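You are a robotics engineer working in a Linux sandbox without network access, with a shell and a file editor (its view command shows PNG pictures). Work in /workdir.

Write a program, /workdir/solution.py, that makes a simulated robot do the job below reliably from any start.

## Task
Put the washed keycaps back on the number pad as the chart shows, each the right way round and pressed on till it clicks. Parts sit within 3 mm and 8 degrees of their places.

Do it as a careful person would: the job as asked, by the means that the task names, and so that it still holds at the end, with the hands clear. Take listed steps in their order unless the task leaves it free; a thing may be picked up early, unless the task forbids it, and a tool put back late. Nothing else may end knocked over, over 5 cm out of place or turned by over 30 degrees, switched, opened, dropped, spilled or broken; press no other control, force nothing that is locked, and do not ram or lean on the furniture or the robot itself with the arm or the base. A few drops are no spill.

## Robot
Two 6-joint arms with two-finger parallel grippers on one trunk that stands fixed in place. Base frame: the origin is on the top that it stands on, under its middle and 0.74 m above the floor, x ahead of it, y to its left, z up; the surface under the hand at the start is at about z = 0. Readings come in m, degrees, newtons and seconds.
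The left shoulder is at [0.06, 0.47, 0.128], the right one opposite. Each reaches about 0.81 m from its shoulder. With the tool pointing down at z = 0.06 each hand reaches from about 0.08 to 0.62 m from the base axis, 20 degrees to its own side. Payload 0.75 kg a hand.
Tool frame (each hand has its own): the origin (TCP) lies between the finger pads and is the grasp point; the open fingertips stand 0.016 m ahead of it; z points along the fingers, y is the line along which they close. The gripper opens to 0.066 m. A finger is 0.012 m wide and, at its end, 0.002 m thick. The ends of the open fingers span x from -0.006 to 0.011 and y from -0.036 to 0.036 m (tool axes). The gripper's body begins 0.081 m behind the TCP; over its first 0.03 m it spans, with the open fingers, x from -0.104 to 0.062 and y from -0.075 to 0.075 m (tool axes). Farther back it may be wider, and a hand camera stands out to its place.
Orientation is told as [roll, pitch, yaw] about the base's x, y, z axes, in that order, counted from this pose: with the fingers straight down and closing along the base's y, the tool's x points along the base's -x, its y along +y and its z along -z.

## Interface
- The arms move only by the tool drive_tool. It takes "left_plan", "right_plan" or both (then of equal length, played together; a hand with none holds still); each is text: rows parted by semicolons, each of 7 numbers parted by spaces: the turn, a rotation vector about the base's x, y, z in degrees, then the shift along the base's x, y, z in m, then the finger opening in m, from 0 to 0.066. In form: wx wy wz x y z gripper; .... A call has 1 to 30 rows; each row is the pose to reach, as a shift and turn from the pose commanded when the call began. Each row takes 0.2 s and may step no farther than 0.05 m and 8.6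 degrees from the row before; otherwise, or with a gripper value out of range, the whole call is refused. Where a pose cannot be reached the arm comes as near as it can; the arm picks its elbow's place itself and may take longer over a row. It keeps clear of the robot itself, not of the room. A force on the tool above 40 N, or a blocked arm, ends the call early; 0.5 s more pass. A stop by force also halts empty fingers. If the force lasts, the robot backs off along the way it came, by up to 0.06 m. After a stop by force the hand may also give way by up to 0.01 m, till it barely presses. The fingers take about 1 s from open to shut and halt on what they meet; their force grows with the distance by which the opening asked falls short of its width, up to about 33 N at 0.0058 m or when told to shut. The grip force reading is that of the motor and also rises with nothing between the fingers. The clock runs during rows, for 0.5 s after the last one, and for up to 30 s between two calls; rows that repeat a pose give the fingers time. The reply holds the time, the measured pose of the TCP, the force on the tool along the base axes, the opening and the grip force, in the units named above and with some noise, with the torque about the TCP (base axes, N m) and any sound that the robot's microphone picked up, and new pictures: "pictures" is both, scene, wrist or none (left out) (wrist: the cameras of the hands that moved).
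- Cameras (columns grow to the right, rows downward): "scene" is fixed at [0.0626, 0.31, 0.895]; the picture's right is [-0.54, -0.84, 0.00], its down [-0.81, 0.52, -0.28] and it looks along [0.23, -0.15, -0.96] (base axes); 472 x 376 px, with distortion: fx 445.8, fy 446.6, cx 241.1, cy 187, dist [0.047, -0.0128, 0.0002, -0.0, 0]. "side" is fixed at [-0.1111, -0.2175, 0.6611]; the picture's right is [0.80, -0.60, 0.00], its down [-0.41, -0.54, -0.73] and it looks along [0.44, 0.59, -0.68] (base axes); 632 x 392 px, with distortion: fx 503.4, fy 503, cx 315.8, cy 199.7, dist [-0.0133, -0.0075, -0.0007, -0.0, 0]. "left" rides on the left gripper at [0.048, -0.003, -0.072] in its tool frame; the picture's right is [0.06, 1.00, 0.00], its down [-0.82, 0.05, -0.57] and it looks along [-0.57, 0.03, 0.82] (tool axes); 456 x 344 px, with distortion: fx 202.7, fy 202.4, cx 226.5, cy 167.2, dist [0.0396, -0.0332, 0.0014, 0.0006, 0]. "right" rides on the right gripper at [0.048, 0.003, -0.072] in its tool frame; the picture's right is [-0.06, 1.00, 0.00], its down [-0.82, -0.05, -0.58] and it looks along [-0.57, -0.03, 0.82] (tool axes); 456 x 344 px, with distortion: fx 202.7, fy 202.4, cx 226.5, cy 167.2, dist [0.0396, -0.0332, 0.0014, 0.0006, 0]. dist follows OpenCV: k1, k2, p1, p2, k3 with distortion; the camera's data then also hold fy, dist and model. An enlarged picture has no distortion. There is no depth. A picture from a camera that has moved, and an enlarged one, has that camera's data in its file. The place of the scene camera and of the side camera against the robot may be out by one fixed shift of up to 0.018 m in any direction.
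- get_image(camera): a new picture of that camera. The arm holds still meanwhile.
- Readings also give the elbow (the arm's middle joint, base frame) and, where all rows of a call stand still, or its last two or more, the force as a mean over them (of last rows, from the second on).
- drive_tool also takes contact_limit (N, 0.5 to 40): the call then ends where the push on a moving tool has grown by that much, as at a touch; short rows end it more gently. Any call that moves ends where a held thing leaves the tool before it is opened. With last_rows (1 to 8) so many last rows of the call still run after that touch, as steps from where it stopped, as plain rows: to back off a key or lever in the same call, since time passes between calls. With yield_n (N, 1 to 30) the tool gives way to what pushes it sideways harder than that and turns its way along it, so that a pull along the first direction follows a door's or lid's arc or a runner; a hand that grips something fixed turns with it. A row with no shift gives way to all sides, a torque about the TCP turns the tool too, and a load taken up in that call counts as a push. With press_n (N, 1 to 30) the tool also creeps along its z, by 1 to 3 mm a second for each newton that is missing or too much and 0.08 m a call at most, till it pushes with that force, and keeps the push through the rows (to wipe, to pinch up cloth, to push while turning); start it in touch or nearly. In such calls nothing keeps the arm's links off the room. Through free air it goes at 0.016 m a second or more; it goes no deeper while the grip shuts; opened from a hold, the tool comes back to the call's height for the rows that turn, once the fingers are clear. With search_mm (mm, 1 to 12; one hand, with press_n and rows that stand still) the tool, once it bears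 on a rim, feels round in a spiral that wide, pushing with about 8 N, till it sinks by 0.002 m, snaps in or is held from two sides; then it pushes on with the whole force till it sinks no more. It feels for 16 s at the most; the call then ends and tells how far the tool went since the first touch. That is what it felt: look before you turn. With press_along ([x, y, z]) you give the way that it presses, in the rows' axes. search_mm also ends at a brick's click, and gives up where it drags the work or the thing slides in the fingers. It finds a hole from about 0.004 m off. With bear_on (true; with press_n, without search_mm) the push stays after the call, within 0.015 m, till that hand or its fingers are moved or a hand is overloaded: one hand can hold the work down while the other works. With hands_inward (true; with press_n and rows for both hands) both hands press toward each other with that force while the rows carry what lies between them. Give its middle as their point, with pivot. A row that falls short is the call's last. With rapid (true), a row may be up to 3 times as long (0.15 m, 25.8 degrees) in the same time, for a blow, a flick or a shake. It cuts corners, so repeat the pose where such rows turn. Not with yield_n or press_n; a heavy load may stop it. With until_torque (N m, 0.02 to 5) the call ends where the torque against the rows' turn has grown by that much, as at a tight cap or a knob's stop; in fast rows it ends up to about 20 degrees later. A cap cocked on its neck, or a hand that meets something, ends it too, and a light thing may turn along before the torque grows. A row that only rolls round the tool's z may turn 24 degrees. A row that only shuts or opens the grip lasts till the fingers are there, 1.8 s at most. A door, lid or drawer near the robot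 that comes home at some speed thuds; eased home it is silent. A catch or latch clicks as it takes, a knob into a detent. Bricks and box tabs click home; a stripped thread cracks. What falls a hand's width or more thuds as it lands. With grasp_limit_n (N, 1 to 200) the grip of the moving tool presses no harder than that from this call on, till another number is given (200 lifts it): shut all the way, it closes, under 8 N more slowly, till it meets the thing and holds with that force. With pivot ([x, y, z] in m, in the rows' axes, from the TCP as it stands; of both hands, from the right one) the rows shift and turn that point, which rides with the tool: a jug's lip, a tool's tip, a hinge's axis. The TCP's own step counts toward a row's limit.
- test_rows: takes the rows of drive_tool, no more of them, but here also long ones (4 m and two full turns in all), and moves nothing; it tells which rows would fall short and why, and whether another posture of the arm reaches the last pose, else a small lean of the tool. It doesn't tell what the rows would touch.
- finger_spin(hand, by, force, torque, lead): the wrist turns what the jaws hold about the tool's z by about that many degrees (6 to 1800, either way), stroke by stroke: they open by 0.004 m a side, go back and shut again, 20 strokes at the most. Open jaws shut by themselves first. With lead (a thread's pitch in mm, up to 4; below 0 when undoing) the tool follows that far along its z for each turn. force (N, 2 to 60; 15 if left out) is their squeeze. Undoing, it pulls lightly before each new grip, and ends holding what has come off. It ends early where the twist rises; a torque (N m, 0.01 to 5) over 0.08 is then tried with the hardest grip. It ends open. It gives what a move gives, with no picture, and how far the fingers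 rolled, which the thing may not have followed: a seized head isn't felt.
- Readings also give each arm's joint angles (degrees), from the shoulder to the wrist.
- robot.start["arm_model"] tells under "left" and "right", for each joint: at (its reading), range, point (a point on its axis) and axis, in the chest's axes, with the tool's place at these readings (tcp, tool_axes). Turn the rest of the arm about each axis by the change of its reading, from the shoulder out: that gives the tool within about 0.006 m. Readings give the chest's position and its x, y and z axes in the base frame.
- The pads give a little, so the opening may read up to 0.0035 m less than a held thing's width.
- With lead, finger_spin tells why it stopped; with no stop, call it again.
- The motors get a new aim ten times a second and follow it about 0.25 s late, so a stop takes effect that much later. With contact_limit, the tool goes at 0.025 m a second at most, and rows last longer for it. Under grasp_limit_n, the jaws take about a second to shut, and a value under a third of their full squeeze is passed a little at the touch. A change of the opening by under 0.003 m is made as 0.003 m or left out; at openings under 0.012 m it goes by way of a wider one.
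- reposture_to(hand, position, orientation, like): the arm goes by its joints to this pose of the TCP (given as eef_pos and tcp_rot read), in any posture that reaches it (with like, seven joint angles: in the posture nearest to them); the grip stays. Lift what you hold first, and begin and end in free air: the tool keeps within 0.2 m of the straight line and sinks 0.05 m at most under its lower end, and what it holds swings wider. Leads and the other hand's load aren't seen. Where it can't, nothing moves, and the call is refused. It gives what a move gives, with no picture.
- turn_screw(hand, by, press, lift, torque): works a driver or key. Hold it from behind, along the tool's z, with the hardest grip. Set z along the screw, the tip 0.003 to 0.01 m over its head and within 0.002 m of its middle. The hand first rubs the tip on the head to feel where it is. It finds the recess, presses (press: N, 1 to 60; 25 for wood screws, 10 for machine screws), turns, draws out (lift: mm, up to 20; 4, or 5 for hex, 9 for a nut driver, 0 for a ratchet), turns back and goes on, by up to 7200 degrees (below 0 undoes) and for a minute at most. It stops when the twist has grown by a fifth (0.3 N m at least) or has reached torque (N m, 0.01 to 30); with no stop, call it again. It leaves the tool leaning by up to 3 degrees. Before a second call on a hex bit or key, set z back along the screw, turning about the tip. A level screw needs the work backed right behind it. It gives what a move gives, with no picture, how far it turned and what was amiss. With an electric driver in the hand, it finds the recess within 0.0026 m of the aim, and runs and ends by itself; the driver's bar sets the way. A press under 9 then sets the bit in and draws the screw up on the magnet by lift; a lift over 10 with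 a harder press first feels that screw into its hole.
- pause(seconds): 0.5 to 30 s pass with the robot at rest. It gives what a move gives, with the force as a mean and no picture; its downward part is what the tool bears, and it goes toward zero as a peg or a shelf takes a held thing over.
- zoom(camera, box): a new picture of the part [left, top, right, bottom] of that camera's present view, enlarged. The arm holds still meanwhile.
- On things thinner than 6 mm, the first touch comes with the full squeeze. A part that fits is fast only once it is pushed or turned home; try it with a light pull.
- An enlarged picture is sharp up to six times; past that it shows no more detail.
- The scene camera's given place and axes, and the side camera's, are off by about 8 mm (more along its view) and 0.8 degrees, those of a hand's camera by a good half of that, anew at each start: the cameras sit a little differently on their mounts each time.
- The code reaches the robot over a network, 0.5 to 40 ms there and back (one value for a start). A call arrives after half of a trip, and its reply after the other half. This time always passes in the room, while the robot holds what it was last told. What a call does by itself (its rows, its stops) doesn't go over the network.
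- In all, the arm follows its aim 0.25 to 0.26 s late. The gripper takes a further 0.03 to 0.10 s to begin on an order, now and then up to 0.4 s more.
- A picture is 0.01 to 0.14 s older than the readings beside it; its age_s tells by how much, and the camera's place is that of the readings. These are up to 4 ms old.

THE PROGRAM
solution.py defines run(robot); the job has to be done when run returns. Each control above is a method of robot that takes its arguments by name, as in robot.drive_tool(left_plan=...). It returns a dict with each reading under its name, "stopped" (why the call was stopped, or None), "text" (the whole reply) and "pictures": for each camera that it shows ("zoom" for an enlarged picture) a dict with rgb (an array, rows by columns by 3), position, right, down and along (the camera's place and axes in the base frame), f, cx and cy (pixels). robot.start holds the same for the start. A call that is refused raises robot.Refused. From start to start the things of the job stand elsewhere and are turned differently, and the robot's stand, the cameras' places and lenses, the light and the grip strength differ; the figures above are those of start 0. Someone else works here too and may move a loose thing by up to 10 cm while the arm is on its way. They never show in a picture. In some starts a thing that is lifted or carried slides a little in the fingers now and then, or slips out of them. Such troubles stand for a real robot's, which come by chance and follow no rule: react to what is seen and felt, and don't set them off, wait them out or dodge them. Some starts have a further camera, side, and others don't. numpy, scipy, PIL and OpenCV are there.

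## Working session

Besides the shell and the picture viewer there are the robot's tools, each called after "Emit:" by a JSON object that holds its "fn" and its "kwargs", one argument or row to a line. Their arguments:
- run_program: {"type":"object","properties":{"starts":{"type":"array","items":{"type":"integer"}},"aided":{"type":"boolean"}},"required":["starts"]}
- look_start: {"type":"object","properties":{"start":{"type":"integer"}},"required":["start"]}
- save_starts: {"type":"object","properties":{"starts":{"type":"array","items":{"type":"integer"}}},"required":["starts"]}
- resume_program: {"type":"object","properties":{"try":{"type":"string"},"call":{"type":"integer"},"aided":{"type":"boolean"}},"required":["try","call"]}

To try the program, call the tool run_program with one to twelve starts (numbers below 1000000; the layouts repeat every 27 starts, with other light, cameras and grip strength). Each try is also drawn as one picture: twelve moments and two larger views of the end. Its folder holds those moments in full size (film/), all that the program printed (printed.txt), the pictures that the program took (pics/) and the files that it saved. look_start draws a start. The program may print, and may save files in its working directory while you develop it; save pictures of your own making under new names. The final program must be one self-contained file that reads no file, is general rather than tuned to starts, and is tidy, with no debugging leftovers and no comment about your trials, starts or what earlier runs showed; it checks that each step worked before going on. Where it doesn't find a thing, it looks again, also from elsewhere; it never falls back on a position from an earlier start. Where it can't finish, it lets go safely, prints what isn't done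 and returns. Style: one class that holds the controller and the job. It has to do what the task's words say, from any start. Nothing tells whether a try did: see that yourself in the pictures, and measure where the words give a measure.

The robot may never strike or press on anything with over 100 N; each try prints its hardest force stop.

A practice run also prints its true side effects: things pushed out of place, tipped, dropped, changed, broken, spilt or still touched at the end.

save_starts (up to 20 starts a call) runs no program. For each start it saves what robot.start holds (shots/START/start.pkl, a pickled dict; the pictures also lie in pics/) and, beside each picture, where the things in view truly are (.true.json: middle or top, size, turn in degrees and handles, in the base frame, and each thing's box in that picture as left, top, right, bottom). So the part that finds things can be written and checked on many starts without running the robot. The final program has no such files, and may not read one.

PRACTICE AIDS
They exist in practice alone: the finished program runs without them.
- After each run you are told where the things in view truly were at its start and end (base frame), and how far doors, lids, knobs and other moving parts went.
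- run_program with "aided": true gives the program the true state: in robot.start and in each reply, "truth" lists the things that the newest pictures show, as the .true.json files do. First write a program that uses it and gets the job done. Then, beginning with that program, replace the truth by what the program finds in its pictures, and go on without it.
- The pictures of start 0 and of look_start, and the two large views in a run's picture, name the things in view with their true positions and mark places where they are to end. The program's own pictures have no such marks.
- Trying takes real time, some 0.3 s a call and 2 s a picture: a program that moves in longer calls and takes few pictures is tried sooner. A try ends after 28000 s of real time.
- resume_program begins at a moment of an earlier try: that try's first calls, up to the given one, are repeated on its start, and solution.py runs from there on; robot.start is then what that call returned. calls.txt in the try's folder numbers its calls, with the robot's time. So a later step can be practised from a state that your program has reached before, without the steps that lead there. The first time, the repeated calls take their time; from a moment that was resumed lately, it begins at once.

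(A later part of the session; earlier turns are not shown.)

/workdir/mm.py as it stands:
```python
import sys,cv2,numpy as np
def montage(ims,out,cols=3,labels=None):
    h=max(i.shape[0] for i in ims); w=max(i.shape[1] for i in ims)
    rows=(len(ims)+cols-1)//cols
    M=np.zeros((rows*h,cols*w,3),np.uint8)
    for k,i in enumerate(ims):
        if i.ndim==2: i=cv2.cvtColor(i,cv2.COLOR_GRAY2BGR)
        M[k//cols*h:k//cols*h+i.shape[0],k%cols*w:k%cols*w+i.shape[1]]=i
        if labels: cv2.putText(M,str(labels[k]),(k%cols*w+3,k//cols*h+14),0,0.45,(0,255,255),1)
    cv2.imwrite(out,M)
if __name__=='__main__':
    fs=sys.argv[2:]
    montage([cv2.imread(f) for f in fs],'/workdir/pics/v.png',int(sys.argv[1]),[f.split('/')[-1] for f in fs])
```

View /workdir/pics/v.png

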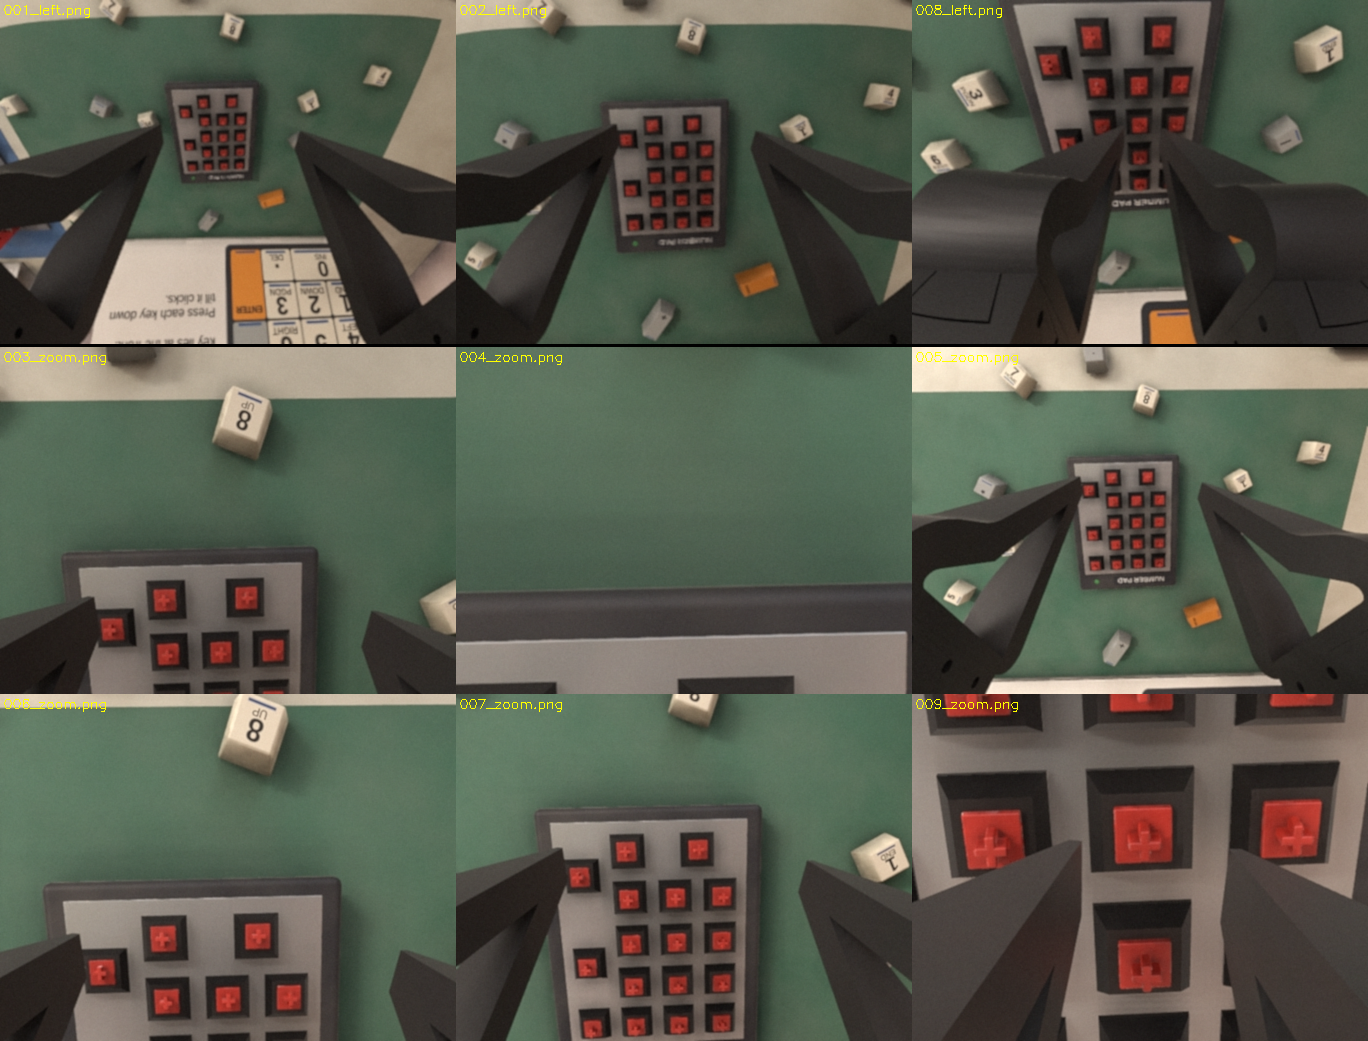

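```bash
cd /workdir; cat > dev.py <<'E'
import numpy as np, pickle, cv2
from scipy.spatial.transform import Rotation as Rot
DOWN=np.diag([-1.,1,-1])
def pose(R=np.eye(3),p=(0,0,0)):
    T=np.eye(4);T[:3,:3]=R;T[:3,3]=p;return T
def rot(v): return cv2.Rodrigues(np.asarray(v,float))[0]
def rotvec(R): return Rot.from_matrix(R).as_rotvec()
def rz(a): return rot([0,0,a])
inv=np.linalg.inv
rad=np.radians;deg=np.degrees
class Kin:
    def __init__(s,start,hand):
        m=start['arm_model'][hand]; k=[0,1,3,4,5,6]
        ch=np.array(start['chest position'])
        s.q0=rad(np.array(m['at'])[k]); s.pt=np.array(m['point'])[k]+ch
        s.ax=np.array(m['axis'])[k]; s.ax/=np.linalg.norm(s.ax,axis=1)[:,None]
        s.lim=rad(np.array(m['range'])[k])
        s.T0=pose(Rot.from_matrix(np.array(m['tool_axes']).T).as_matrix(),np.array(m['tcp'])+ch)
    def chain(s,q):
        T=np.eye(4);P=[];A=[]
        for i in range(6):
            P.append(T[:3,:3]@s.pt[i]+T[:3,3]);A.append(T[:3,:3]@s.ax[i])
            R=rot(s.ax[i]*(q[i]-s.q0[i]));T=T@pose(R,s.pt[i]-R@s.pt[i])
        return T@s.T0,np.array(P),np.array(A)
    def fk(s,q): return s.chain(q)[0]
    def jac(s,q):
        T,P,A=s.chain(q); return T,np.vstack([np.cross(A,T[:3,3]-P).T,A.T])
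    def ik(s,G,q):
        q=q.copy()
        for _ in range(40):
            T,J=s.jac(q); e=np.r_[G[:3,3]-T[:3,3],rotvec(G[:3,:3]@T[:3,:3].T)]
            if np.abs(e).max()<1e-6: break
            d=np.linalg.solve(J.T@J+1e-7*np.eye(6),J.T@e); q+=d*min(1,0.4/np.abs(d).max())
        return q
def read_pose(r,h='left'): return pose(Rot.from_euler('xyz',r[h+'_tcp_rot'],degrees=True).as_matrix()@DOWN,r[h+'_eef_pos'])
def read_q(r,h='left'): return rad(np.array(r[h+'_joint angles'])[[0,1,3,4,5,6]])
def cam_pose(p): return pose(Rot.from_matrix(np.array([p['right'],p['down'],p['along']]).T).as_matrix(),p['position'])
def tool(p,yaw=0,tilt=0,roll=0): return pose(rz(rad(yaw))@rot([0,rad(tilt),0])@rot([rad(roll),0,0])@DOWN,p)
def proj(C,pic,X):
    x=(np.asarray(X,float)-C[:3,3])@C[:3,:3]
    return x[...,:2]/x[...,2:]*pic['f']+[pic['cx'],pic['cy']]
class Dev:
    def __init__(s,robot,hand='left',first=None):
        s.r=robot;s.h=hand;st=robot.start;first=first or st
        s.k=Kin(first,hand); s.cmd=read_pose(st,hand); s.last=st; s.g=st[hand+'_gripper_width']
        s.mount=inv(read_pose(first,hand))@cam_pose(first['pictures'][hand]); s.pic0=first['pictures'][hand]
        s.qc=s.k.ik(s.cmd,read_q(st,hand)); s.log=[('start',first)]
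    def send(s,Ts,g=None,**kw):
        if g is not None: s.g=g
        for i in range(0,len(Ts),30):
            rows=[np.r_[deg(rotvec(T[:3,:3]@s.cmd[:3,:3].T)),T[:3,3]-s.cmd[:3,3],min(s.g,.066)] for T in Ts[i:i+30]]
            r=s.r.drive_tool(**{s.h+'_plan':';'.join(' '.join('%.5f'%v for v in x) for x in rows)},**kw)
            s.cmd=Ts[i:i+30][-1].copy(); s.last=r; s.log.append(('move',r,s.cmd.copy()))
            if r['stopped']: print('STOP',r['stopped']); break
        s.qc=s.k.ik(s.cmd,read_q(r,s.h))
        return r
    def solve(s,T):
        d=T[:3,3]-s.k.pt[0]; az=np.arctan2(d[1],d[0])*s.k.ax[0][2]
        q=np.array([az,0,1.6,0,1.5,0]); F=s.k.fk(q); M=F[:3,:3].T@T[:3,:3]
        q[5]=np.arctan2(M[1,0]-M[0,1],M[0,0]+M[1,1])*np.sign(s.k.chain(q)[2][5]@F[:3,2])
        q=s.k.ik(T,q); q[5]=(q[5]+np.pi)%(2*np.pi)-np.pi
        return q
    def goq(s,q,g=None,hold=0,**kw):
        n=1
        while True:
            Ts=[s.k.fk(s.qc+(q-s.qc)*(i+1)/n) for i in range(n)]
            if all(np.linalg.norm(a[:3,3]-b[:3,3])<.035 and deg(np.linalg.norm(rotvec(a[:3,:3]@b[:3,:3].T)))<8.3 for a,b in zip([s.cmd]+Ts,Ts)): break
            n+=1
        return s.send(Ts+[Ts[-1]]*hold,g,**kw)
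    def go(s,T,g=None,hold=0,**kw): return s.goq(s.solve(T),g,hold,**kw)
    def line(s,T,n=1,g=None,hold=0,**kw):
        w=rotvec(T[:3,:3]@s.cmd[:3,:3].T); d=T[:3,3]-s.cmd[:3,3]
        Ts=[pose(rot(w*(i+1)/n)@s.cmd[:3,:3],s.cmd[:3,3]+d*(i+1)/n) for i in range(n)]
        return s.send(Ts+[Ts[-1]]*hold,g,**kw)
    def zoombox(s,box,tag=None):
        z=s.r.zoom(camera=s.h,box=[int(round(b)) for b in box]); p=z['pictures']['zoom']
        s.log.append(('zoom',p,s.last,tag,s.cmd.copy())); return p
    def zoomat(s,X,w,tag=None):
        u=proj(read_pose(s.last,s.h)@s.mount,s.pic0,X); h=w*344/456
        l=np.clip(u[0]-w/2,0,456-w);t=np.clip(u[1]-h/2,0,344-h)
        return s.zoombox([l,t,l+w,t+h],tag)
    def save(s): pickle.dump(s.log,open('log.pkl','wb'))
E
cat > solution.py <<'E'
import sys; sys.path.insert(0,'/workdir')
from dev import *
def run(robot):
    d=Dev(robot); tr={t['name']:t for t in robot.start['truth']}
    c=np.array(tr['number pad']['centre']); rng=np.random.default_rng(1)
    d.go(tool([0.25,0.25,0.15]))
    n=0
    while n<60:
        yaw=rng.uniform(-180,180); tilt=rng.uniform(-10,35); roll=rng.uniform(-12,12); dist=rng.uniform(.15,.28)
        T=tool([0,0,0],yaw,tilt,roll); C=T@d.mount
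        ray=C[:3,:3]@np.array([rng.uniform(-.5,.5),rng.uniform(-.5,-.3),1]); ray/=np.linalg.norm(ray)
        T[:3,3]=c-ray*dist-C[:3,3]
        q=d.solve(T)
        if T[2,3]<.075 or T[0,3]>.4 or np.hypot(T[0,3]-.06,T[1,3]-.47)<.22 or (q<d.k.lim[:,0]+.1).any() or (q>d.k.lim[:,1]-.1).any(): continue
        d.goq(q,hold=3); n+=1
        d.zoomat(c,min(456,202*.17/dist),'pad')
    d.save()
E
```

```text
(no output)
```

Emit:
{"fn": "run_program", "kwargs": {
  "starts": [1],
  "aided": true
}}

```text
start 1: the program ran to its end; ended at 281 s after 132 calls; force stops 0; side effects: none; picture: runs/004_start1/film.png
truly, at the start (base frame, m): number pad middle [0.305, 0.25, 0.011], turned -90.0 degrees; num keycap middle [0.106, 0.35, 0.006], turned 83.0 degrees; slash keycap middle [0.316, 0.352, 0.006], turned -143.0 degrees; star keycap middle [0.267, 0.133, 0.006], turned -124.0 degrees; minus keycap middle [0.169, 0.231, 0.006], turned -86.0 degrees; seven keycap middle [0.184, 0.171, 0.006], turned 46.0 degrees; eight keycap middle [0.199, 0.27, 0.006], turned -110.0 degrees; nine keycap middle [0.144, 0.278, 0.006], turned -114.0 degrees; plus keycap middle [0.449, 0.233, 0.006], turned 57.0 degrees; four keycap middle [0.243, 0.422, 0.006], turned 80.0 degrees; five keycap middle [0.369, 0.083, 0.006], turned 143.0 degrees; six keycap middle [0.321, 0.141, 0.006], turned 97.0 degrees; one keycap middle [0.268, 0.355, 0.006], turned -62.0 degrees; two keycap middle [0.096, 0.138, 0.006], turned -164.0 degrees; three keycap middle [0.284, 0.177, 0.006], turned 12.0 degrees; enter keycap middle [0.409, 0.33, 0.006], turned -161.0 degrees
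truly, at the end (base frame, m): number pad middle [0.305, 0.25, 0.011], turned -90.0 degrees; num keycap middle [0.106, 0.35, 0.006], turned 83.0 degrees; slash keycap middle [0.316, 0.352, 0.006], turned -143.0 degrees; star keycap middle [0.267, 0.133, 0.006], turned -124.0 degrees; minus keycap middle [0.169, 0.231, 0.006], turned -86.0 degrees; seven keycap middle [0.184, 0.171, 0.006], turned 46.0 degrees; eight keycap middle [0.199, 0.27, 0.006], turned -110.0 degrees; nine keycap middle [0.144, 0.278, 0.006], turned -114.0 degrees; plus keycap middle [0.449, 0.233, 0.006], turned 57.0 degrees; four keycap middle [0.243, 0.422, 0.006], turned 80.0 degrees; five keycap middle [0.369, 0.083, 0.006], turned 143.0 degrees; six keycap middle [0.321, 0.141, 0.006], turned 97.0 degrees; one keycap middle [0.268, 0.355, 0.006], turned -62.0 degrees; two keycap middle [0.096, 0.138, 0.006], turned -164.0 degrees; three keycap middle [0.284, 0.177, 0.006], turned 12.0 degrees; enter keycap middle [0.409, 0.33, 0.006], turned -161.0 degrees
```

```bash
cd /workdir; cat > a1.py <<'E'
from dev import *
from mm import montage
L=pickle.load(open('runs/004_start1/log.pkl','rb')); st=L[0][1]; k=Kin(st,'left')
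mount=inv(read_pose(st))@cam_pose(st['pictures']['left']); print(mount.round(4))
ims=[]
np.set_printoptions(suppress=True,linewidth=200,precision=2)
for e in L:
    if e[0]!='zoom': continue
    p,r=e[1],e[2]; C=cam_pose(p); T=C@inv(mount); q=k.ik(T,read_q(r)); qc=k.ik(e[4],q)
    if len(ims)<14: print(deg(q),deg(q-read_q(r)),'cmd-q',deg(qc-q),(e[4][:3,3]-T[:3,3])*1000)
    im=p['rgb'][:,:,::-1].copy()
    for i in range(4):
        for j in range(5):
            u=proj(C,p,[.305-.005+(j-2)*.019,.25+(i-1.5)*.019,.018]); cv2.circle(im,tuple(int(x) for x in u),2,(0,255,255),-1)
    ims.append(im)
montage(ims[:6],'pics/v.png',3)
E
python3 a1.py
```

```text
[[ 5.940e-02 -8.160e-01 -5.750e-01  4.690e-02]
 [ 9.982e-01  4.900e-02  3.350e-02 -3.100e-03]
 [ 9.000e-04 -5.760e-01  8.174e-01 -7.210e-02]
 [ 0.000e+00  0.000e+00  0.000e+00  1.000e+00]]
[ 13.28  17.33  84.23  18.34 106.97  21.43] [-0.02 -0.07  0.03  0.04 -0.03  0.03] cmd-q [ 0.07  0.21 -0.56  0.2   0.21 -0.36] [ 1.41 -1.33  1.2 ]
[ 31.28  -2.44 123.55   6.12  54.17 145.81] [ 0.08  0.16 -0.15  0.12 -0.13  0.11] cmd-q [-0.11 -1.25  0.81  0.6  -1.31 -0.55] [ 0.29 -1.03  3.68]
[ 36.48  28.93  74.61  -5.73 102.14 -23.39] [-0.02 -0.07  0.01 -0.13 -0.06  0.01] cmd-q [ 0.38  0.09 -0.73 -0.3   0.2  -0.01] [ 1.17 -2.91  2.44]
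[ 43.21  -5.16 118.85  -4.24  63.08 -61.62] [-0.09  0.04 -0.05 -0.14 -0.12 -0.02] cmd-q [ 0.75 -1.17  0.69 -0.71 -0.72  0.81] [-1.99 -0.93  3.32]
[  61.53   -6.97  126.09  -21.32   48.14 -119.7 ] [-0.17  0.13 -0.21 -0.12 -0.16 -0.  ] cmd-q [ 0.24 -1.24  0.83 -0.69 -1.04  0.5 ] [-0.7  -0.09  3.96]
[ 55.15  -3.99 105.96  -6.23  78.77  61.87] [ 0.05  0.01 -0.04 -0.03 -0.03  0.07] cmd-q [-0.45  0.25 -0.64  0.54 -0.04 -0.18] [ 2.35 -2.05  1.64]
[  51.52   -5.64  126.59  -15.3    56.59 -105.7 ] [-0.18  0.16 -0.11 -0.2  -0.21  0.  ] cmd-q [ 0.28 -1.13  0.76 -0.54 -0.93  0.35] [-0.41 -0.16  2.74]
[ 44.64   5.32 100.31  -0.8   83.15  77.6 ] [ 0.04  0.02 -0.09  0.   -0.05  0.1 ] cmd-q [-0.46  0.11 -0.68  0.75  0.13 -0.12] [ 2.14 -1.85  2.48]
[ 61.06  11.    91.58 -25.43  86.14 -62.8 ] [-0.14  0.1  -0.12 -0.23 -0.06 -0.1 ] cmd-q [ 0.56 -0.21 -0.03 -0.87 -0.28  0.42] [ 0.03 -2.34  2.67]
[ 50.87 -22.12 125.78   1.98  66.77 -31.28] [-0.13  0.08 -0.02 -0.12 -0.13 -0.08] cmd-q [ 0.32 -0.28  0.1  -0.03 -0.32  0.75] [-0.79 -1.22  0.94]
[ 51.88  12.31  82.22 -18.31  92.57 -51.34] [-0.12  0.01 -0.08 -0.11 -0.13 -0.04] cmd-q [ 0.67 -0.2   0.01 -0.78 -0.46  0.48] [-0.31 -2.93  2.08]
[ 12.44 -13.64 138.57  35.87  45.25 105.18] [ 0.14  0.16 -0.23  0.27 -0.15 -0.02] cmd-q [-0.65 -0.7   0.86  1.63 -0.76 -1.68] [0.29 1.08 1.12]
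[ 40.49   5.15 108.25   4.74  77.15 158.79] [ 0.09  0.15 -0.25  0.04 -0.15  0.09] cmd-q [-0.21 -0.52  0.19  0.24 -0.76 -0.39] [ 1.72 -0.87  1.76]
[ 44.63  -5.07 125.98  -3.5   58.91 115.53] [ 0.03  0.13 -0.12  0.1  -0.09  0.13] cmd-q [-0.17 -1.08  0.56  0.27 -0.78 -0.61] [ 0.07 -0.11  2.93]
```

View /workdir/pics/v.png

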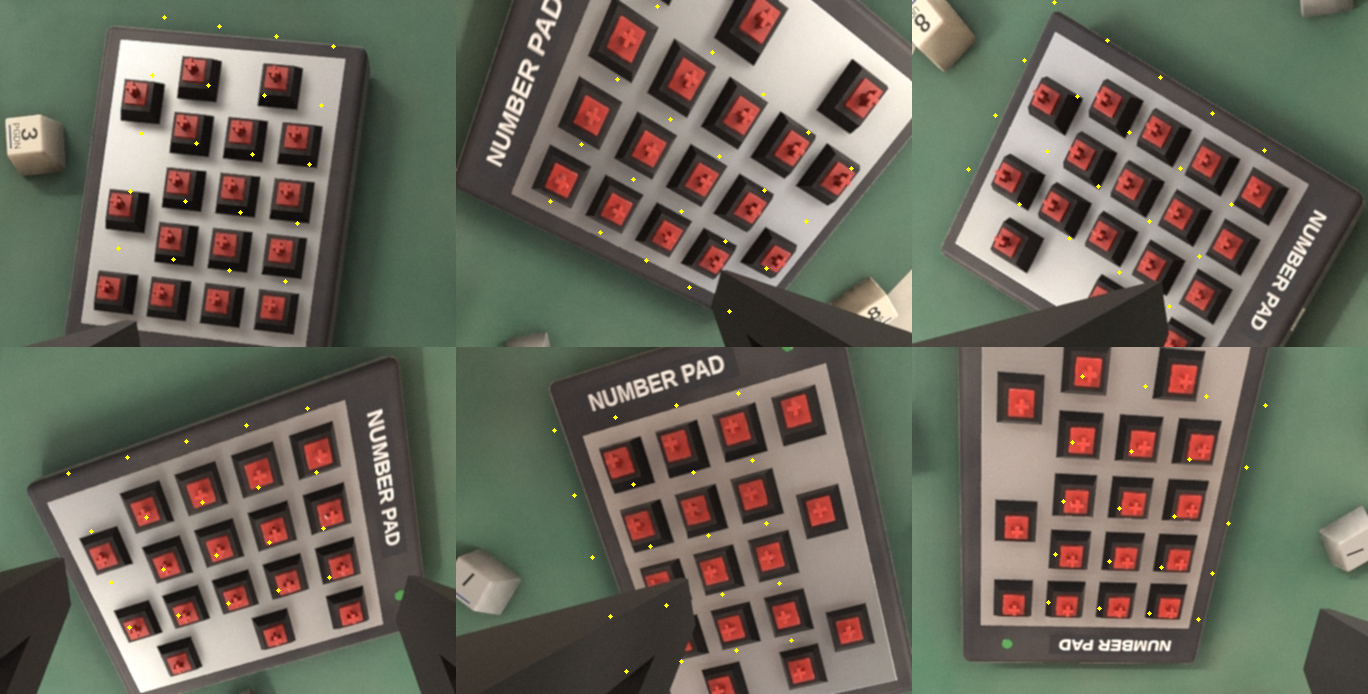

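```bash
cd /workdir; cat > a2.py <<'E'
from dev import *
import sys
from scipy.optimize import least_squares
np.set_printoptions(suppress=True,linewidth=200,precision=2)
CELL={'num':(0,0),'slash':(1,0),'star':(2,0),'minus':(3,0),'seven':(0,1),'eight':(1,1),'nine':(2,1),'plus':(3,1.5),'four':(0,2),'five':(1,2),'six':(2,2),'one':(0,3),'two':(1,3),'three':(2,3),'enter':(3,3.5),'zero':(.5,4),'dot':(2,4)}
P=.01905
S=np.array([[(c-1.5)*P,(2-r)*P-.0055,.0175] for c,r in CELL.values()])
def blobs(p):
    im=p['rgb'].astype(np.float32); red=(im[...,0]-im[...,1:].mean(2))/(im.sum(2)+30)
    m=((red>.16)&(im[...,1]<im[...,2]*1.5+8)).astype(np.uint8); m=cv2.morphologyEx(m,cv2.MORPH_CLOSE,np.ones((3,3)))
    out=[]
    for c in cv2.findContours(m,cv2.RETR_EXTERNAL,cv2.CHAIN_APPROX_NONE)[0]:
        h=cv2.convexHull(c);M=cv2.moments(h); x,y,w,hh=cv2.boundingRect(h)
        if M['m00']>30 and x>0 and y>0 and x+w<m.shape[1] and y+hh<m.shape[0]: out.append((M['m10']/M['m00'],M['m01']/M['m00'],h[:,0]))
    return out
def back(C,p,u,z):
    d=np.c_[(np.atleast_2d(u)-[p['cx'],p['cy']])/p['f'],np.ones(len(np.atleast_2d(u)))]@C[:3,:3].T
    return C[:3,3]+d*((z-C[2,3])/d[:,2])[:,None]
def padfit(p,C,PAD):
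    B=blobs(p); ar=np.array([cv2.contourArea(back(C,p,b[2],.018)[:,:2].astype(np.float32)*1000) for b in B])
    U=np.array([b[:2] for b,a in zip(B,ar) if abs(a/np.median(ar)-1)<.17]); X=back(C,p,U,.018)[:,:2]
    W=S@PAD[:3,:3].T+PAD[:3,3]; best=None
    for x in X:
        for w in W:
            D=np.linalg.norm((X-x+w[:2])[:,None]-W[None,:,:2],axis=2); sc=np.exp(-(D.min(1)/.005)**2).sum()-np.linalg.norm(x-w[:2])*30
            if best is None or sc>best[0]: best=(sc,D)
    D=best[1]; ok=D.min(1)<.007; idx=D.argmin(1)[ok]; U=U[ok]
    f=lambda v:(proj(C@pose(rot(v[3:]),v[:3]),p,W[idx])-U).ravel()
    r=least_squares(f,np.zeros(6),loss='soft_l1')
    return C@pose(rot(r.x[3:]),r.x[:3]),idx,U,np.sqrt(np.mean(r.fun**2))
if __name__=='__main__':
  L=pickle.load(open(sys.argv[1]+'/log.pkl','rb')); st=L[0][1]; k=Kin(st,'left')
  tr={t['name']:t for t in st['truth']}['number pad']; PAD=pose(rz(rad(tr['yaw'])),tr['centre'][:2]+[0])
  mount=inv(read_pose(st))@cam_pose(st['pictures']['left'])
  E=np.array([np.r_[(k.fk(read_q(e[1]))[:3,3]-e[1]['left_eef_pos'])*1000,deg(rotvec(k.fk(read_q(e[1]))[:3,:3]@read_pose(e[1])[:3,:3].T))] for e in L if e[0]=='move'])
  print('fk-read',E.mean(0),E.std(0))
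  E=np.array([np.r_[(M:=inv(mount)@inv(read_pose(e[2]))@cam_pose(e[1]))[:3,3]*1000,deg(rotvec(M[:3,:3]))] for e in L if e[0]=='zoom'])
  print('zoom-read',E.mean(0),E.std(0))
  V=[]
  for e in L:
    if e[0]!='zoom' or e[3]!='pad': continue
    p,r=e[1],e[2]; C=cam_pose(p); q=k.ik(C@inv(mount),read_q(r)); qc=k.ik(e[4],q)
    try: Ct,idx,U,rms=padfit(p,C,PAD)
    except Exception as x: continue
    if len(idx)>=10 and rms<1: V.append((q,qc,C,Ct,idx,U,p,rms))
  print(len(V),np.mean([v[-1] for v in V]))
  for v in V[:10]: print(deg(v[0]),(v[3][:3,3]-v[2][:3,3])*1000,deg(rotvec(v[3][:3,:3]@v[2][:3,:3].T)))
  def grav(q):
    T,Pp,A=k.chain(q)
    ms=[(1,(Pp[1]+Pp[2])/2*1,.8),(2,(Pp[2]+Pp[3])/2,.32),(3,(Pp[3]+Pp[4])/2,.41),(4,Pp[5]*.5+Pp[4]*.5,.11),(5,T[:3,3]-T[:3,2]*.11,.6)]
    return np.array([sum(np.cross(x-Pp[j],[0,0,-9.8*m])@A[j] for i,x,m in ms if i>=j) for j in range(6)])
  G=[grav(v[0]) for v in V]
  W=S@PAD[:3,:3].T+PAD[:3,3]
  def model(x,v,g):
    q=v[0]+x[:6]+x[18:24]*g+x[24:30]*np.tanh((v[1]-v[0])/.003)+x[30:36]*(v[0]-k.q0)+x[36:42]*np.tanh(g/.05)
    return pose(rot(x[15:18]),x[12:15])@k.fk(q)@mount@pose(rot(x[9:12]),x[6:9])
  for name,use in [('off+mount',[(0,12)]),('+base',[(0,18)]),('+grav',[(0,12),(18,24)]),('+grav+base',[(0,24)]),('+lash',[(0,30)]),('+gain',[(0,24),(30,36)]),('+gravlash',[(0,24),(36,42)]),('all',[(0,42)])]:
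    ii=np.concatenate([np.arange(*u) for u in use]); sig=np.r_[[.04]*6,[.004]*3,[.01]*3,[.003]*3,[.01]*3,[.02]*6,[.01]*6,[.02]*6,[.01]*6][ii]
    def f(y):
        x=np.zeros(42);x[ii]=y
        return np.concatenate([(proj(model(x,v,g),v[6],W[v[4]])-v[5]).ravel()/v[6]['f']*200 for v,g in zip(V,G)]+[y/sig])
    r=least_squares(f,np.zeros(len(ii)),loss='soft_l1',x_scale=sig,max_nfev=15); x=np.zeros(42);x[ii]=r.x
    print(name,'rms mm',np.sqrt(np.mean(r.fun[:-len(ii)]**2)),'med',np.median(np.abs(r.fun[:-len(ii)])))
    print('   off',deg(x[:6]),'mount',x[6:9]*1e3,deg(x[9:12]),'base',x[12:15]*1e3,deg(x[15:18]),'\n   grav',deg(x[18:24]),'lash',deg(x[24:30]),'gain%',x[30:36]*100,'gl',deg(x[36:]))
E
time python3 a2.py runs/004_start1
```

```text
fk-read [ 0.05 -0.05 -0.06  0.   -0.    0.  ] [0.21 0.22 0.21 0.05 0.05 0.05]
zoom-read [ 0.43 -0.65 -0.51  0.08  0.09  0.  ] [0.65 0.5  0.3  0.1  0.11 0.06]
60 0.08684836136274414
[ 13.28  17.33  84.23  18.34 106.97  21.43] [6.16 4.13 1.46] [-0.9   2.35 -4.4 ]
[ 31.28  -2.44 123.55   6.12  54.17 145.81] [ 3.4   1.45 -6.62] [ 2.37  2.49 -4.62]
[ 36.48  28.93  74.61  -5.73 102.14 -23.39] [7.82 3.41 3.03] [ 1.38  3.51 -3.37]
[ 43.21  -5.16 118.85  -4.24  63.08 -61.62] [ 8.48  5.98 -1.97] [ 2.92  2.33 -4.05]
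[  61.53   -6.97  126.09  -21.32   48.14 -119.7 ] [ 9.5   3.92 -5.66] [ 5.09  0.51 -3.05]
[ 55.15  -3.99 105.96  -6.23  78.77  61.87] [ 6.02  6.48 -2.7 ] [ 3.75  1.78 -3.75]
[  51.52   -5.64  126.59  -15.3    56.59 -105.7 ] [ 9.03  3.97 -3.51] [ 4.17  2.03 -3.48]
[ 44.64   5.32 100.31  -0.8   83.15  77.6 ] [ 4.15  4.91 -2.2 ] [ 2.72  2.43 -4.1 ]
[ 61.06  11.    91.58 -25.43  86.14 -62.8 ] [ 8.82  3.27 -0.22] [ 4.6   2.26 -2.36]
[ 50.87 -22.12 125.78   1.98  66.77 -31.28] [ 7.71  7.82 -2.63] [ 3.16  1.2  -4.27]
off+mount rms mm 1.3723627707992967 med 0.8080869884238239
   off [-1.1   1.67 -1.55 -0.63  3.34 -3.96] mount [-1.87 -1.09 -0.41] [-0.1   0.01  0.2 ] base [0. 0. 0.] [0. 0. 0.] 
   grav [0. 0. 0. 0. 0. 0.] lash [0. 0. 0. 0. 0. 0.] gain% [0. 0. 0. 0. 0. 0.] gl [0. 0. 0. 0. 0. 0.]
+base rms mm 0.15807975503138835 med 0.0838768082339344
   off [-0.89  0.06  0.01 -0.52  3.39 -3.79] mount [-1.37  0.63 -2.42] [-0.09 -0.09  0.11] base [ 2.73  1.35 -5.91] [ 0.17  0.09 -1.02] 
   grav [0. 0. 0. 0. 0. 0.] lash [0. 0. 0. 0. 0. 0.] gain% [0. 0. 0. 0. 0. 0.] gl [0. 0. 0. 0. 0. 0.]
+grav rms mm 0.7609144811588074 med 0.4779785841935997
   off [-1.11  3.35 -0.6  -0.62  3.94 -4.06] mount [-1.92 -1.36  0.48] [0.03 0.01 0.21] base [0. 0. 0.] [0. 0. 0.] 
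   grav [-0.   -0.36 -0.47 -0.57  1.63  0.01] lash [0. 0. 0. 0. 0. 0.] gain% [0. 0. 0. 0. 0. 0.] gl [0. 0. 0. 0. 0. 0.]
+grav+base rms mm 0.15543240459326474 med 0.08478925698968669
   off [-0.87  0.44 -0.04 -0.52  3.4  -3.79] mount [-1.38  0.46 -2.11] [-0.07 -0.09  0.11] base [ 2.75  1.47 -4.96] [ 0.1  -0.03 -1.  ] 
   grav [-0.   -0.03 -0.02  0.1   0.12  0.  ] lash [0. 0. 0. 0. 0. 0.] gain% [0. 0. 0. 0. 0. 0.] gl [0. 0. 0. 0. 0. 0.]
+lash rms mm 0.152216386231645 med 0.08625488797761571
   off [-0.86  0.52 -0.11 -0.52  3.36 -3.79] mount [-1.42  0.39 -2.03] [-0.08 -0.08  0.12] base [ 2.75  1.5  -4.54] [ 0.08 -0.05 -0.99] 
   grav [ 0.   -0.04  0.    0.12  0.08  0.  ] lash [-0.01 -0.01 -0.   -0.01 -0.01  0.01] gain% [0. 0. 0. 0. 0. 0.] gl [0. 0. 0. 0. 0. 0.]
+gain rms mm 0.15261167769707815 med 0.08643179225831969
   off [-0.82  0.59 -0.04 -0.51  3.39 -3.79] mount [-1.37  0.23 -1.78] [-0.08 -0.1   0.11] base [ 2.76  1.66 -4.23] [ 0.08 -0.04 -0.98] 
   grav [ 0.   -0.01 -0.05 -0.3   0.23  0.  ] lash [0. 0. 0. 0. 0. 0.] gain% [-0.11 -0.45 -0.1  -0.48 -0.1   0.  ] gl [0. 0. 0. 0. 0. 0.]
+gravlash rms mm 0.1551781180377441 med 0.08590841247474927
   off [-0.87  0.46 -0.04 -0.52  3.4  -3.79] mount [-1.39  0.47 -2.13] [-0.07 -0.09  0.12] base [ 2.76  1.48 -4.86] [ 0.09 -0.05 -1.  ] 
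   grav [ 0.   -0.03 -0.02  0.13  0.13  0.  ] lash [0. 0. 0. 0. 0. 0.] gain% [0. 0. 0. 0. 0. 0.] gl [-0.    0.03 -0.   -0.01 -0.    0.01]
all rms mm 0.1488968411486546 med 0.08649912891409187
   off [-0.8   0.65 -0.07 -0.51  3.35 -3.78] mount [-1.41  0.23 -1.83] [-0.08 -0.08  0.12] base [ 2.75  1.76 -4.01] [ 0.08 -0.05 -0.96] 
   grav [ 0.   -0.01 -0.04 -0.21  0.18  0.  ] lash [-0.01 -0.01 -0.   -0.   -0.01  0.02] gain% [-0.16 -0.49 -0.13 -0.39 -0.1   0.02] gl [-0.    0.04 -0.   -0.    0.    0.  ]
real	0m22.325s
user	0m32.356s
sys	0m0.123s
```

```bash
cd /workdir; cat > a3.py <<'E'
from dev import *
np.set_printoptions(suppress=True,linewidth=200,precision=2)
for i in range(8):
    st=pickle.load(open(f'shots/{i}/start.pkl','rb'))
    for h in ['left','right']:
        M=inv(read_pose(st,h))@cam_pose(st['pictures'][h]); k=Kin(st,h); M2=inv(k.T0)@cam_pose(st['pictures'][h])
        print(i,h,M[:3,3]*1000,deg(rotvec(M[:3,:3])),M2[:3,3]*1000,deg(rotvec(M2[:3,:3])))
L=pickle.load(open('runs/004_start1/log.pkl','rb')); st=L[0][1]; k=Kin(st,'left')
mount=inv(read_pose(st))@cam_pose(st['pictures']['left'])
X=[];Y=[];Q=[]
for e in L:
    if e[0]!='zoom': continue
    p,r=e[1],e[2]; C=cam_pose(p); q=k.ik(C@inv(mount),read_q(r)); qr=k.ik(read_pose(r),q); qc=k.ik(e[4],q)
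    X.append(deg(qc-qr));Y.append(deg(q-qr));Q.append(q)
X=np.array(X);Y=np.array(Y);Q=np.array(Q)
import matplotlib
E
python3 a3.py 2>&1 | tail -20
cat > solution.py <<'E'
import sys; sys.path.insert(0,'/workdir')
from dev import *
def run(robot):
    d=Dev(robot); tr={t['name']:t for t in robot.start['truth']}
    c=np.array(tr['number pad']['centre']); rng=np.random.default_rng(1)
    d.go(tool([0.25,0.25,0.15]))
    for g in [.066,.05,.035,.022,.016,.008,0]:
        d.go(tool([0.2,0.55,0.07],-90+60),g=g,hold=4,pictures='wrist')
        for sgn in ([-1,1] if g>.02 else [0]): d.zoomat((read_pose(d.last)@[0,sgn*g/2,.01,1])[:3],76,('finger',g,sgn))
    d.go(tool([0.25,0.35,0.1]),g=.066)
    for n,t in tr.items():
        if n=='number pad': continue
        c=np.array(t['centre'])
        az=deg(np.arctan2(c[1]-.47,c[0]-.06)); near=np.hypot(c[1]-.47,c[0]-.06)<.3
        T=tool([0,0,0],az+(150 if near else 0),12); C=T@d.mount
        ray=C[:3,:3]@np.array([0,-.35,1]); ray/=np.linalg.norm(ray)
        T[:3,3]=c-ray*.15-C[:3,3]
        d.go(T,hold=3,pictures='wrist'); d.zoomat(c,100,('cap',n))
        d.last=robot.drive_tool(left_plan='0 0 0 0 0 0 .066',pictures='wrist'); d.log.append(('move',d.last,d.cmd.copy()))
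    d.save()
E
```

```text
0 left [ 46.91  -2.45 -72.16] [-28.01 -26.45  83.68] [ 46.61  -2.57 -72.16] [-28.01 -26.45  83.63]
0 right [ 47.72   2.53 -72.04] [-26.83 -28.52  90.24] [ 47.49   2.37 -72.15] [-26.79 -28.53  90.23]
1 left [ 46.86  -3.12 -72.13] [-28.09 -26.55  83.62] [ 47.1  -3.2 -72.1] [-28.09 -26.59  83.58]
1 right [ 48.21   2.24 -72.03] [-26.93 -28.65  90.12] [ 48.33   2.31 -72.12] [-26.91 -28.69  90.15]
2 left [ 47.03  -2.4  -71.98] [-28.13 -26.5   83.57] [ 47.09  -2.12 -72.01] [-28.12 -26.46  83.6 ]
2 right [ 47.3    2.32 -72.05] [-26.94 -28.54  90.18] [ 47.34   2.34 -72.08] [-26.89 -28.52  90.17]
3 left [ 46.94  -3.35 -71.98] [-28.06 -26.5   83.76] [ 47.2   -3.18 -71.9 ] [-28.05 -26.47  83.76]
3 right [ 48.31   2.91 -71.94] [-26.85 -28.56  90.31] [ 48.39   3.06 -71.85] [-26.82 -28.57  90.32]
4 left [ 46.86  -2.05 -71.92] [-28.06 -26.34  83.64] [ 47.18  -2.02 -71.9 ] [-28.04 -26.38  83.59]
4 right [ 47.33   2.44 -72.17] [-26.85 -28.47  90.13] [ 47.49   2.35 -72.1 ] [-26.82 -28.45  90.16]
5 left [ 47.07  -3.2  -71.85] [-28.06 -26.43  83.62] [ 47.21  -3.4  -71.92] [-28.08 -26.45  83.63]
5 right [ 47.92   2.74 -72.03] [-26.85 -28.57  90.16] [ 48.21   2.71 -71.83] [-26.88 -28.54  90.2 ]
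6 left [ 46.95  -2.67 -71.84] [-28.06 -26.57  83.56] [ 47.01  -2.92 -71.86] [-28.07 -26.51  83.59]
6 right [ 48.12   2.34 -71.83] [-26.91 -28.62  90.17] [ 48.16   2.54 -71.87] [-26.87 -28.59  90.17]
7 left [ 48.36  -2.59 -72.2 ] [-28.05 -26.41  83.49] [ 48.15  -2.39 -72.11] [-28.03 -26.41  83.46]
7 right [ 46.8    3.25 -71.86] [-26.84 -28.56  90.06] [ 46.67   3.39 -71.98] [-26.85 -28.5   90.04]
Traceback (most recent call last):
  File "/workdir/a3.py", line 16, in <module>
    import matplotlib
ModuleNotFoundError: No module named 'matplotlib'
```

Emit:
{"fn": "run_program", "kwargs": {
  "starts": [1],
  "aided": true
}}

```text
start 1: the program ran to its end; ended at 90 s after 65 calls; force stops 0; side effects: none; picture: runs/005_start1/film.png
truly, at the start (base frame, m): number pad middle [0.305, 0.25, 0.011], turned -90.0 degrees; num keycap middle [0.106, 0.35, 0.006], turned 83.0 degrees; slash keycap middle [0.316, 0.352, 0.006], turned -143.0 degrees; star keycap middle [0.267, 0.133, 0.006], turned -124.0 degrees; minus keycap middle [0.169, 0.231, 0.006], turned -86.0 degrees; seven keycap middle [0.184, 0.171, 0.006], turned 46.0 degrees; eight keycap middle [0.199, 0.27, 0.006], turned -110.0 degrees; nine keycap middle [0.144, 0.278, 0.006], turned -114.0 degrees; plus keycap middle [0.449, 0.233, 0.006], turned 57.0 degrees; four keycap middle [0.243, 0.422, 0.006], turned 80.0 degrees; five keycap middle [0.369, 0.083, 0.006], turned 143.0 degrees; six keycap middle [0.321, 0.141, 0.006], turned 97.0 degrees; one keycap middle [0.268, 0.355, 0.006], turned -62.0 degrees; two keycap middle [0.096, 0.138, 0.006], turned -164.0 degrees; three keycap middle [0.284, 0.177, 0.006], turned 12.0 degrees; enter keycap middle [0.409, 0.33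, 0.006], turned -161.0 degrees
truly, at the end (base frame, m): number pad middle [0.305, 0.25, 0.011], turned -90.0 degrees; num keycap middle [0.106, 0.35, 0.006], turned 83.0 degrees; slash keycap middle [0.316, 0.352, 0.006], turned -143.0 degrees; star keycap middle [0.267, 0.133, 0.006], turned -124.0 degrees; minus keycap middle [0.169, 0.231, 0.006], turned -86.0 degrees; seven keycap middle [0.184, 0.171, 0.006], turned 46.0 degrees; eight keycap middle [0.199, 0.27, 0.006], turned -110.0 degrees; nine keycap middle [0.144, 0.278, 0.006], turned -114.0 degrees; plus keycap middle [0.449, 0.233, 0.006], turned 57.0 degrees; four keycap middle [0.243, 0.422, 0.006], turned 80.0 degrees; five keycap middle [0.369, 0.083, 0.006], turned 143.0 degrees; six keycap middle [0.321, 0.141, 0.006], turned 97.0 degrees; one keycap middle [0.268, 0.355, 0.006], turned -62.0 degrees; two keycap middle [0.096, 0.138, 0.006], turned -164.0 degrees; three keycap middle [0.284, 0.177, 0.006], turned 12.0 degrees; enter keycap middle [0.409, 0.33, 0.006], turned -161.0 degrees
```

```bash
cd /workdir; cat > a3.py <<'E'
from dev import *
from mm import montage
np.set_printoptions(suppress=True,linewidth=200,precision=2)
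L=pickle.load(open('runs/005_start1/log.pkl','rb')); st=L[0][1]; k=Kin(st,'left')
n=0
for e in L:
    if e[0]=='move' and e[1]['pictures'] and (n:=n+1)<20:
        r=e[1]; M=inv(read_pose(r))@cam_pose(r['pictures']['left']); print(r['time'],M[:3,3]*1000,deg(rotvec(M[:3,:3])),r['left_gripper_width'],r['left_eef_pos'],r['pictures']['left']['position']*1000)
Z=[e for e in L if e[0]=='zoom']
montage([e[1]['rgb'][:,:,::-1] for e in Z if e[3][0]=='cap'],'pics/v.png',4,[e[3][1] for e in Z if e[3][0]=='cap'])
montage([cv2.resize(e[1]['rgb'][:,:,::-1],None,fx=.7,fy=.7) for e in Z if e[3][0]=='finger'],'pics/w.png',4,[e[3] for e in Z if e[3][0]=='finger'])
E
python3 a3.py
```

```text
4.9 [ 46.58  -2.85 -72.13] [-28.16 -26.57  83.52] 0.066 [0.2036, 0.5453, 0.0755] [161.8 566.5 147.5]
6.7 [ 46.59  -2.75 -72.13] [-28.2  -26.56  83.59] 0.0499 [0.2034, 0.545, 0.0752] [161.7 566.4 147.2]
8.5 [ 46.87  -3.09 -72.15] [-28.23 -26.54  83.61] 0.035 [0.2036, 0.5445, 0.0753] [161.5 565.5 147.4]
10.2 [ 46.58  -2.66 -72.15] [-28.2  -26.54  83.55] 0.022 [0.2028, 0.5451, 0.0753] [161.2 566.4 147.4]
12.0 [ 46.49  -2.62 -72.15] [-28.17 -26.58  83.56] 0.0161 [0.2026, 0.545, 0.0752] [161.1 566.3 147.3]
13.8 [ 46.58  -2.79 -72.15] [-28.24 -26.54  83.56] 0.0079 [0.2026, 0.5448, 0.0751] [161.  566.1 147.2]
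15.6 [ 46.53  -2.92 -72.13] [-28.19 -26.51  83.57] 0.0 [0.2025, 0.545, 0.0751] [160.8 566.3 147.1]
19.9 [ 47.39  -3.59 -72.1 ] [-27.96 -26.54  83.58] 0.0649 [0.1559, 0.3563, 0.0987] [131.9 325.2 175.6]
20.6 [ 47.53  -3.56 -72.08] [-27.93 -26.55  83.57] 0.0649 [0.1559, 0.3564, 0.0987] [131.8 325.2 175.6]
23.1 [ 47.88  -3.64 -72.03] [-27.95 -26.46  83.67] 0.0658 [0.3425, 0.3546, 0.0915] [350.2 315.4 168.3]
23.9 [ 47.86  -3.55 -72.04] [-27.92 -26.47  83.66] 0.0658 [0.3427, 0.3546, 0.0916] [350.3 315.4 168.4]
29.7 [ 47.12  -1.93 -72.31] [-28.2  -26.4   83.61] 0.0658 [0.3189, 0.1036, 0.0913] [317.6 141.2 169. ]
30.4 [ 47.13  -2.02 -72.3 ] [-28.21 -26.4   83.6 ] 0.0658 [0.319, 0.1036, 0.0913] [317.6 141.2 169. ]
35.2 [ 47.4   -3.9  -72.13] [-27.98 -26.57  83.58] 0.0658 [0.2132, 0.2371, 0.0933] [193.9 203.  170.3]
35.9 [ 47.43  -3.81 -72.03] [-27.99 -26.56  83.58] 0.0658 [0.2132, 0.2372, 0.0933] [193.8 203.1 170.2]
40.9 [ 47.34  -2.16 -72.33] [-28.25 -26.43  83.58] 0.0658 [0.2344, 0.1414, 0.0917] [238.7 178.7 169.6]
41.6 [ 47.44  -2.16 -72.32] [-28.26 -26.43  83.58] 0.0658 [0.2344, 0.1413, 0.0917] [238.7 178.7 169.6]
46.8 [ 47.54  -3.65 -72.23] [-27.93 -26.59  83.59] 0.0658 [0.2394, 0.2775, 0.0936] [226.1 240.5 170.7]
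47.5 [ 47.58  -3.56 -72.33] [-27.93 -26.59  83.58] 0.0658 [0.2394, 0.2775, 0.0935] [226.  240.5 170.7]
```

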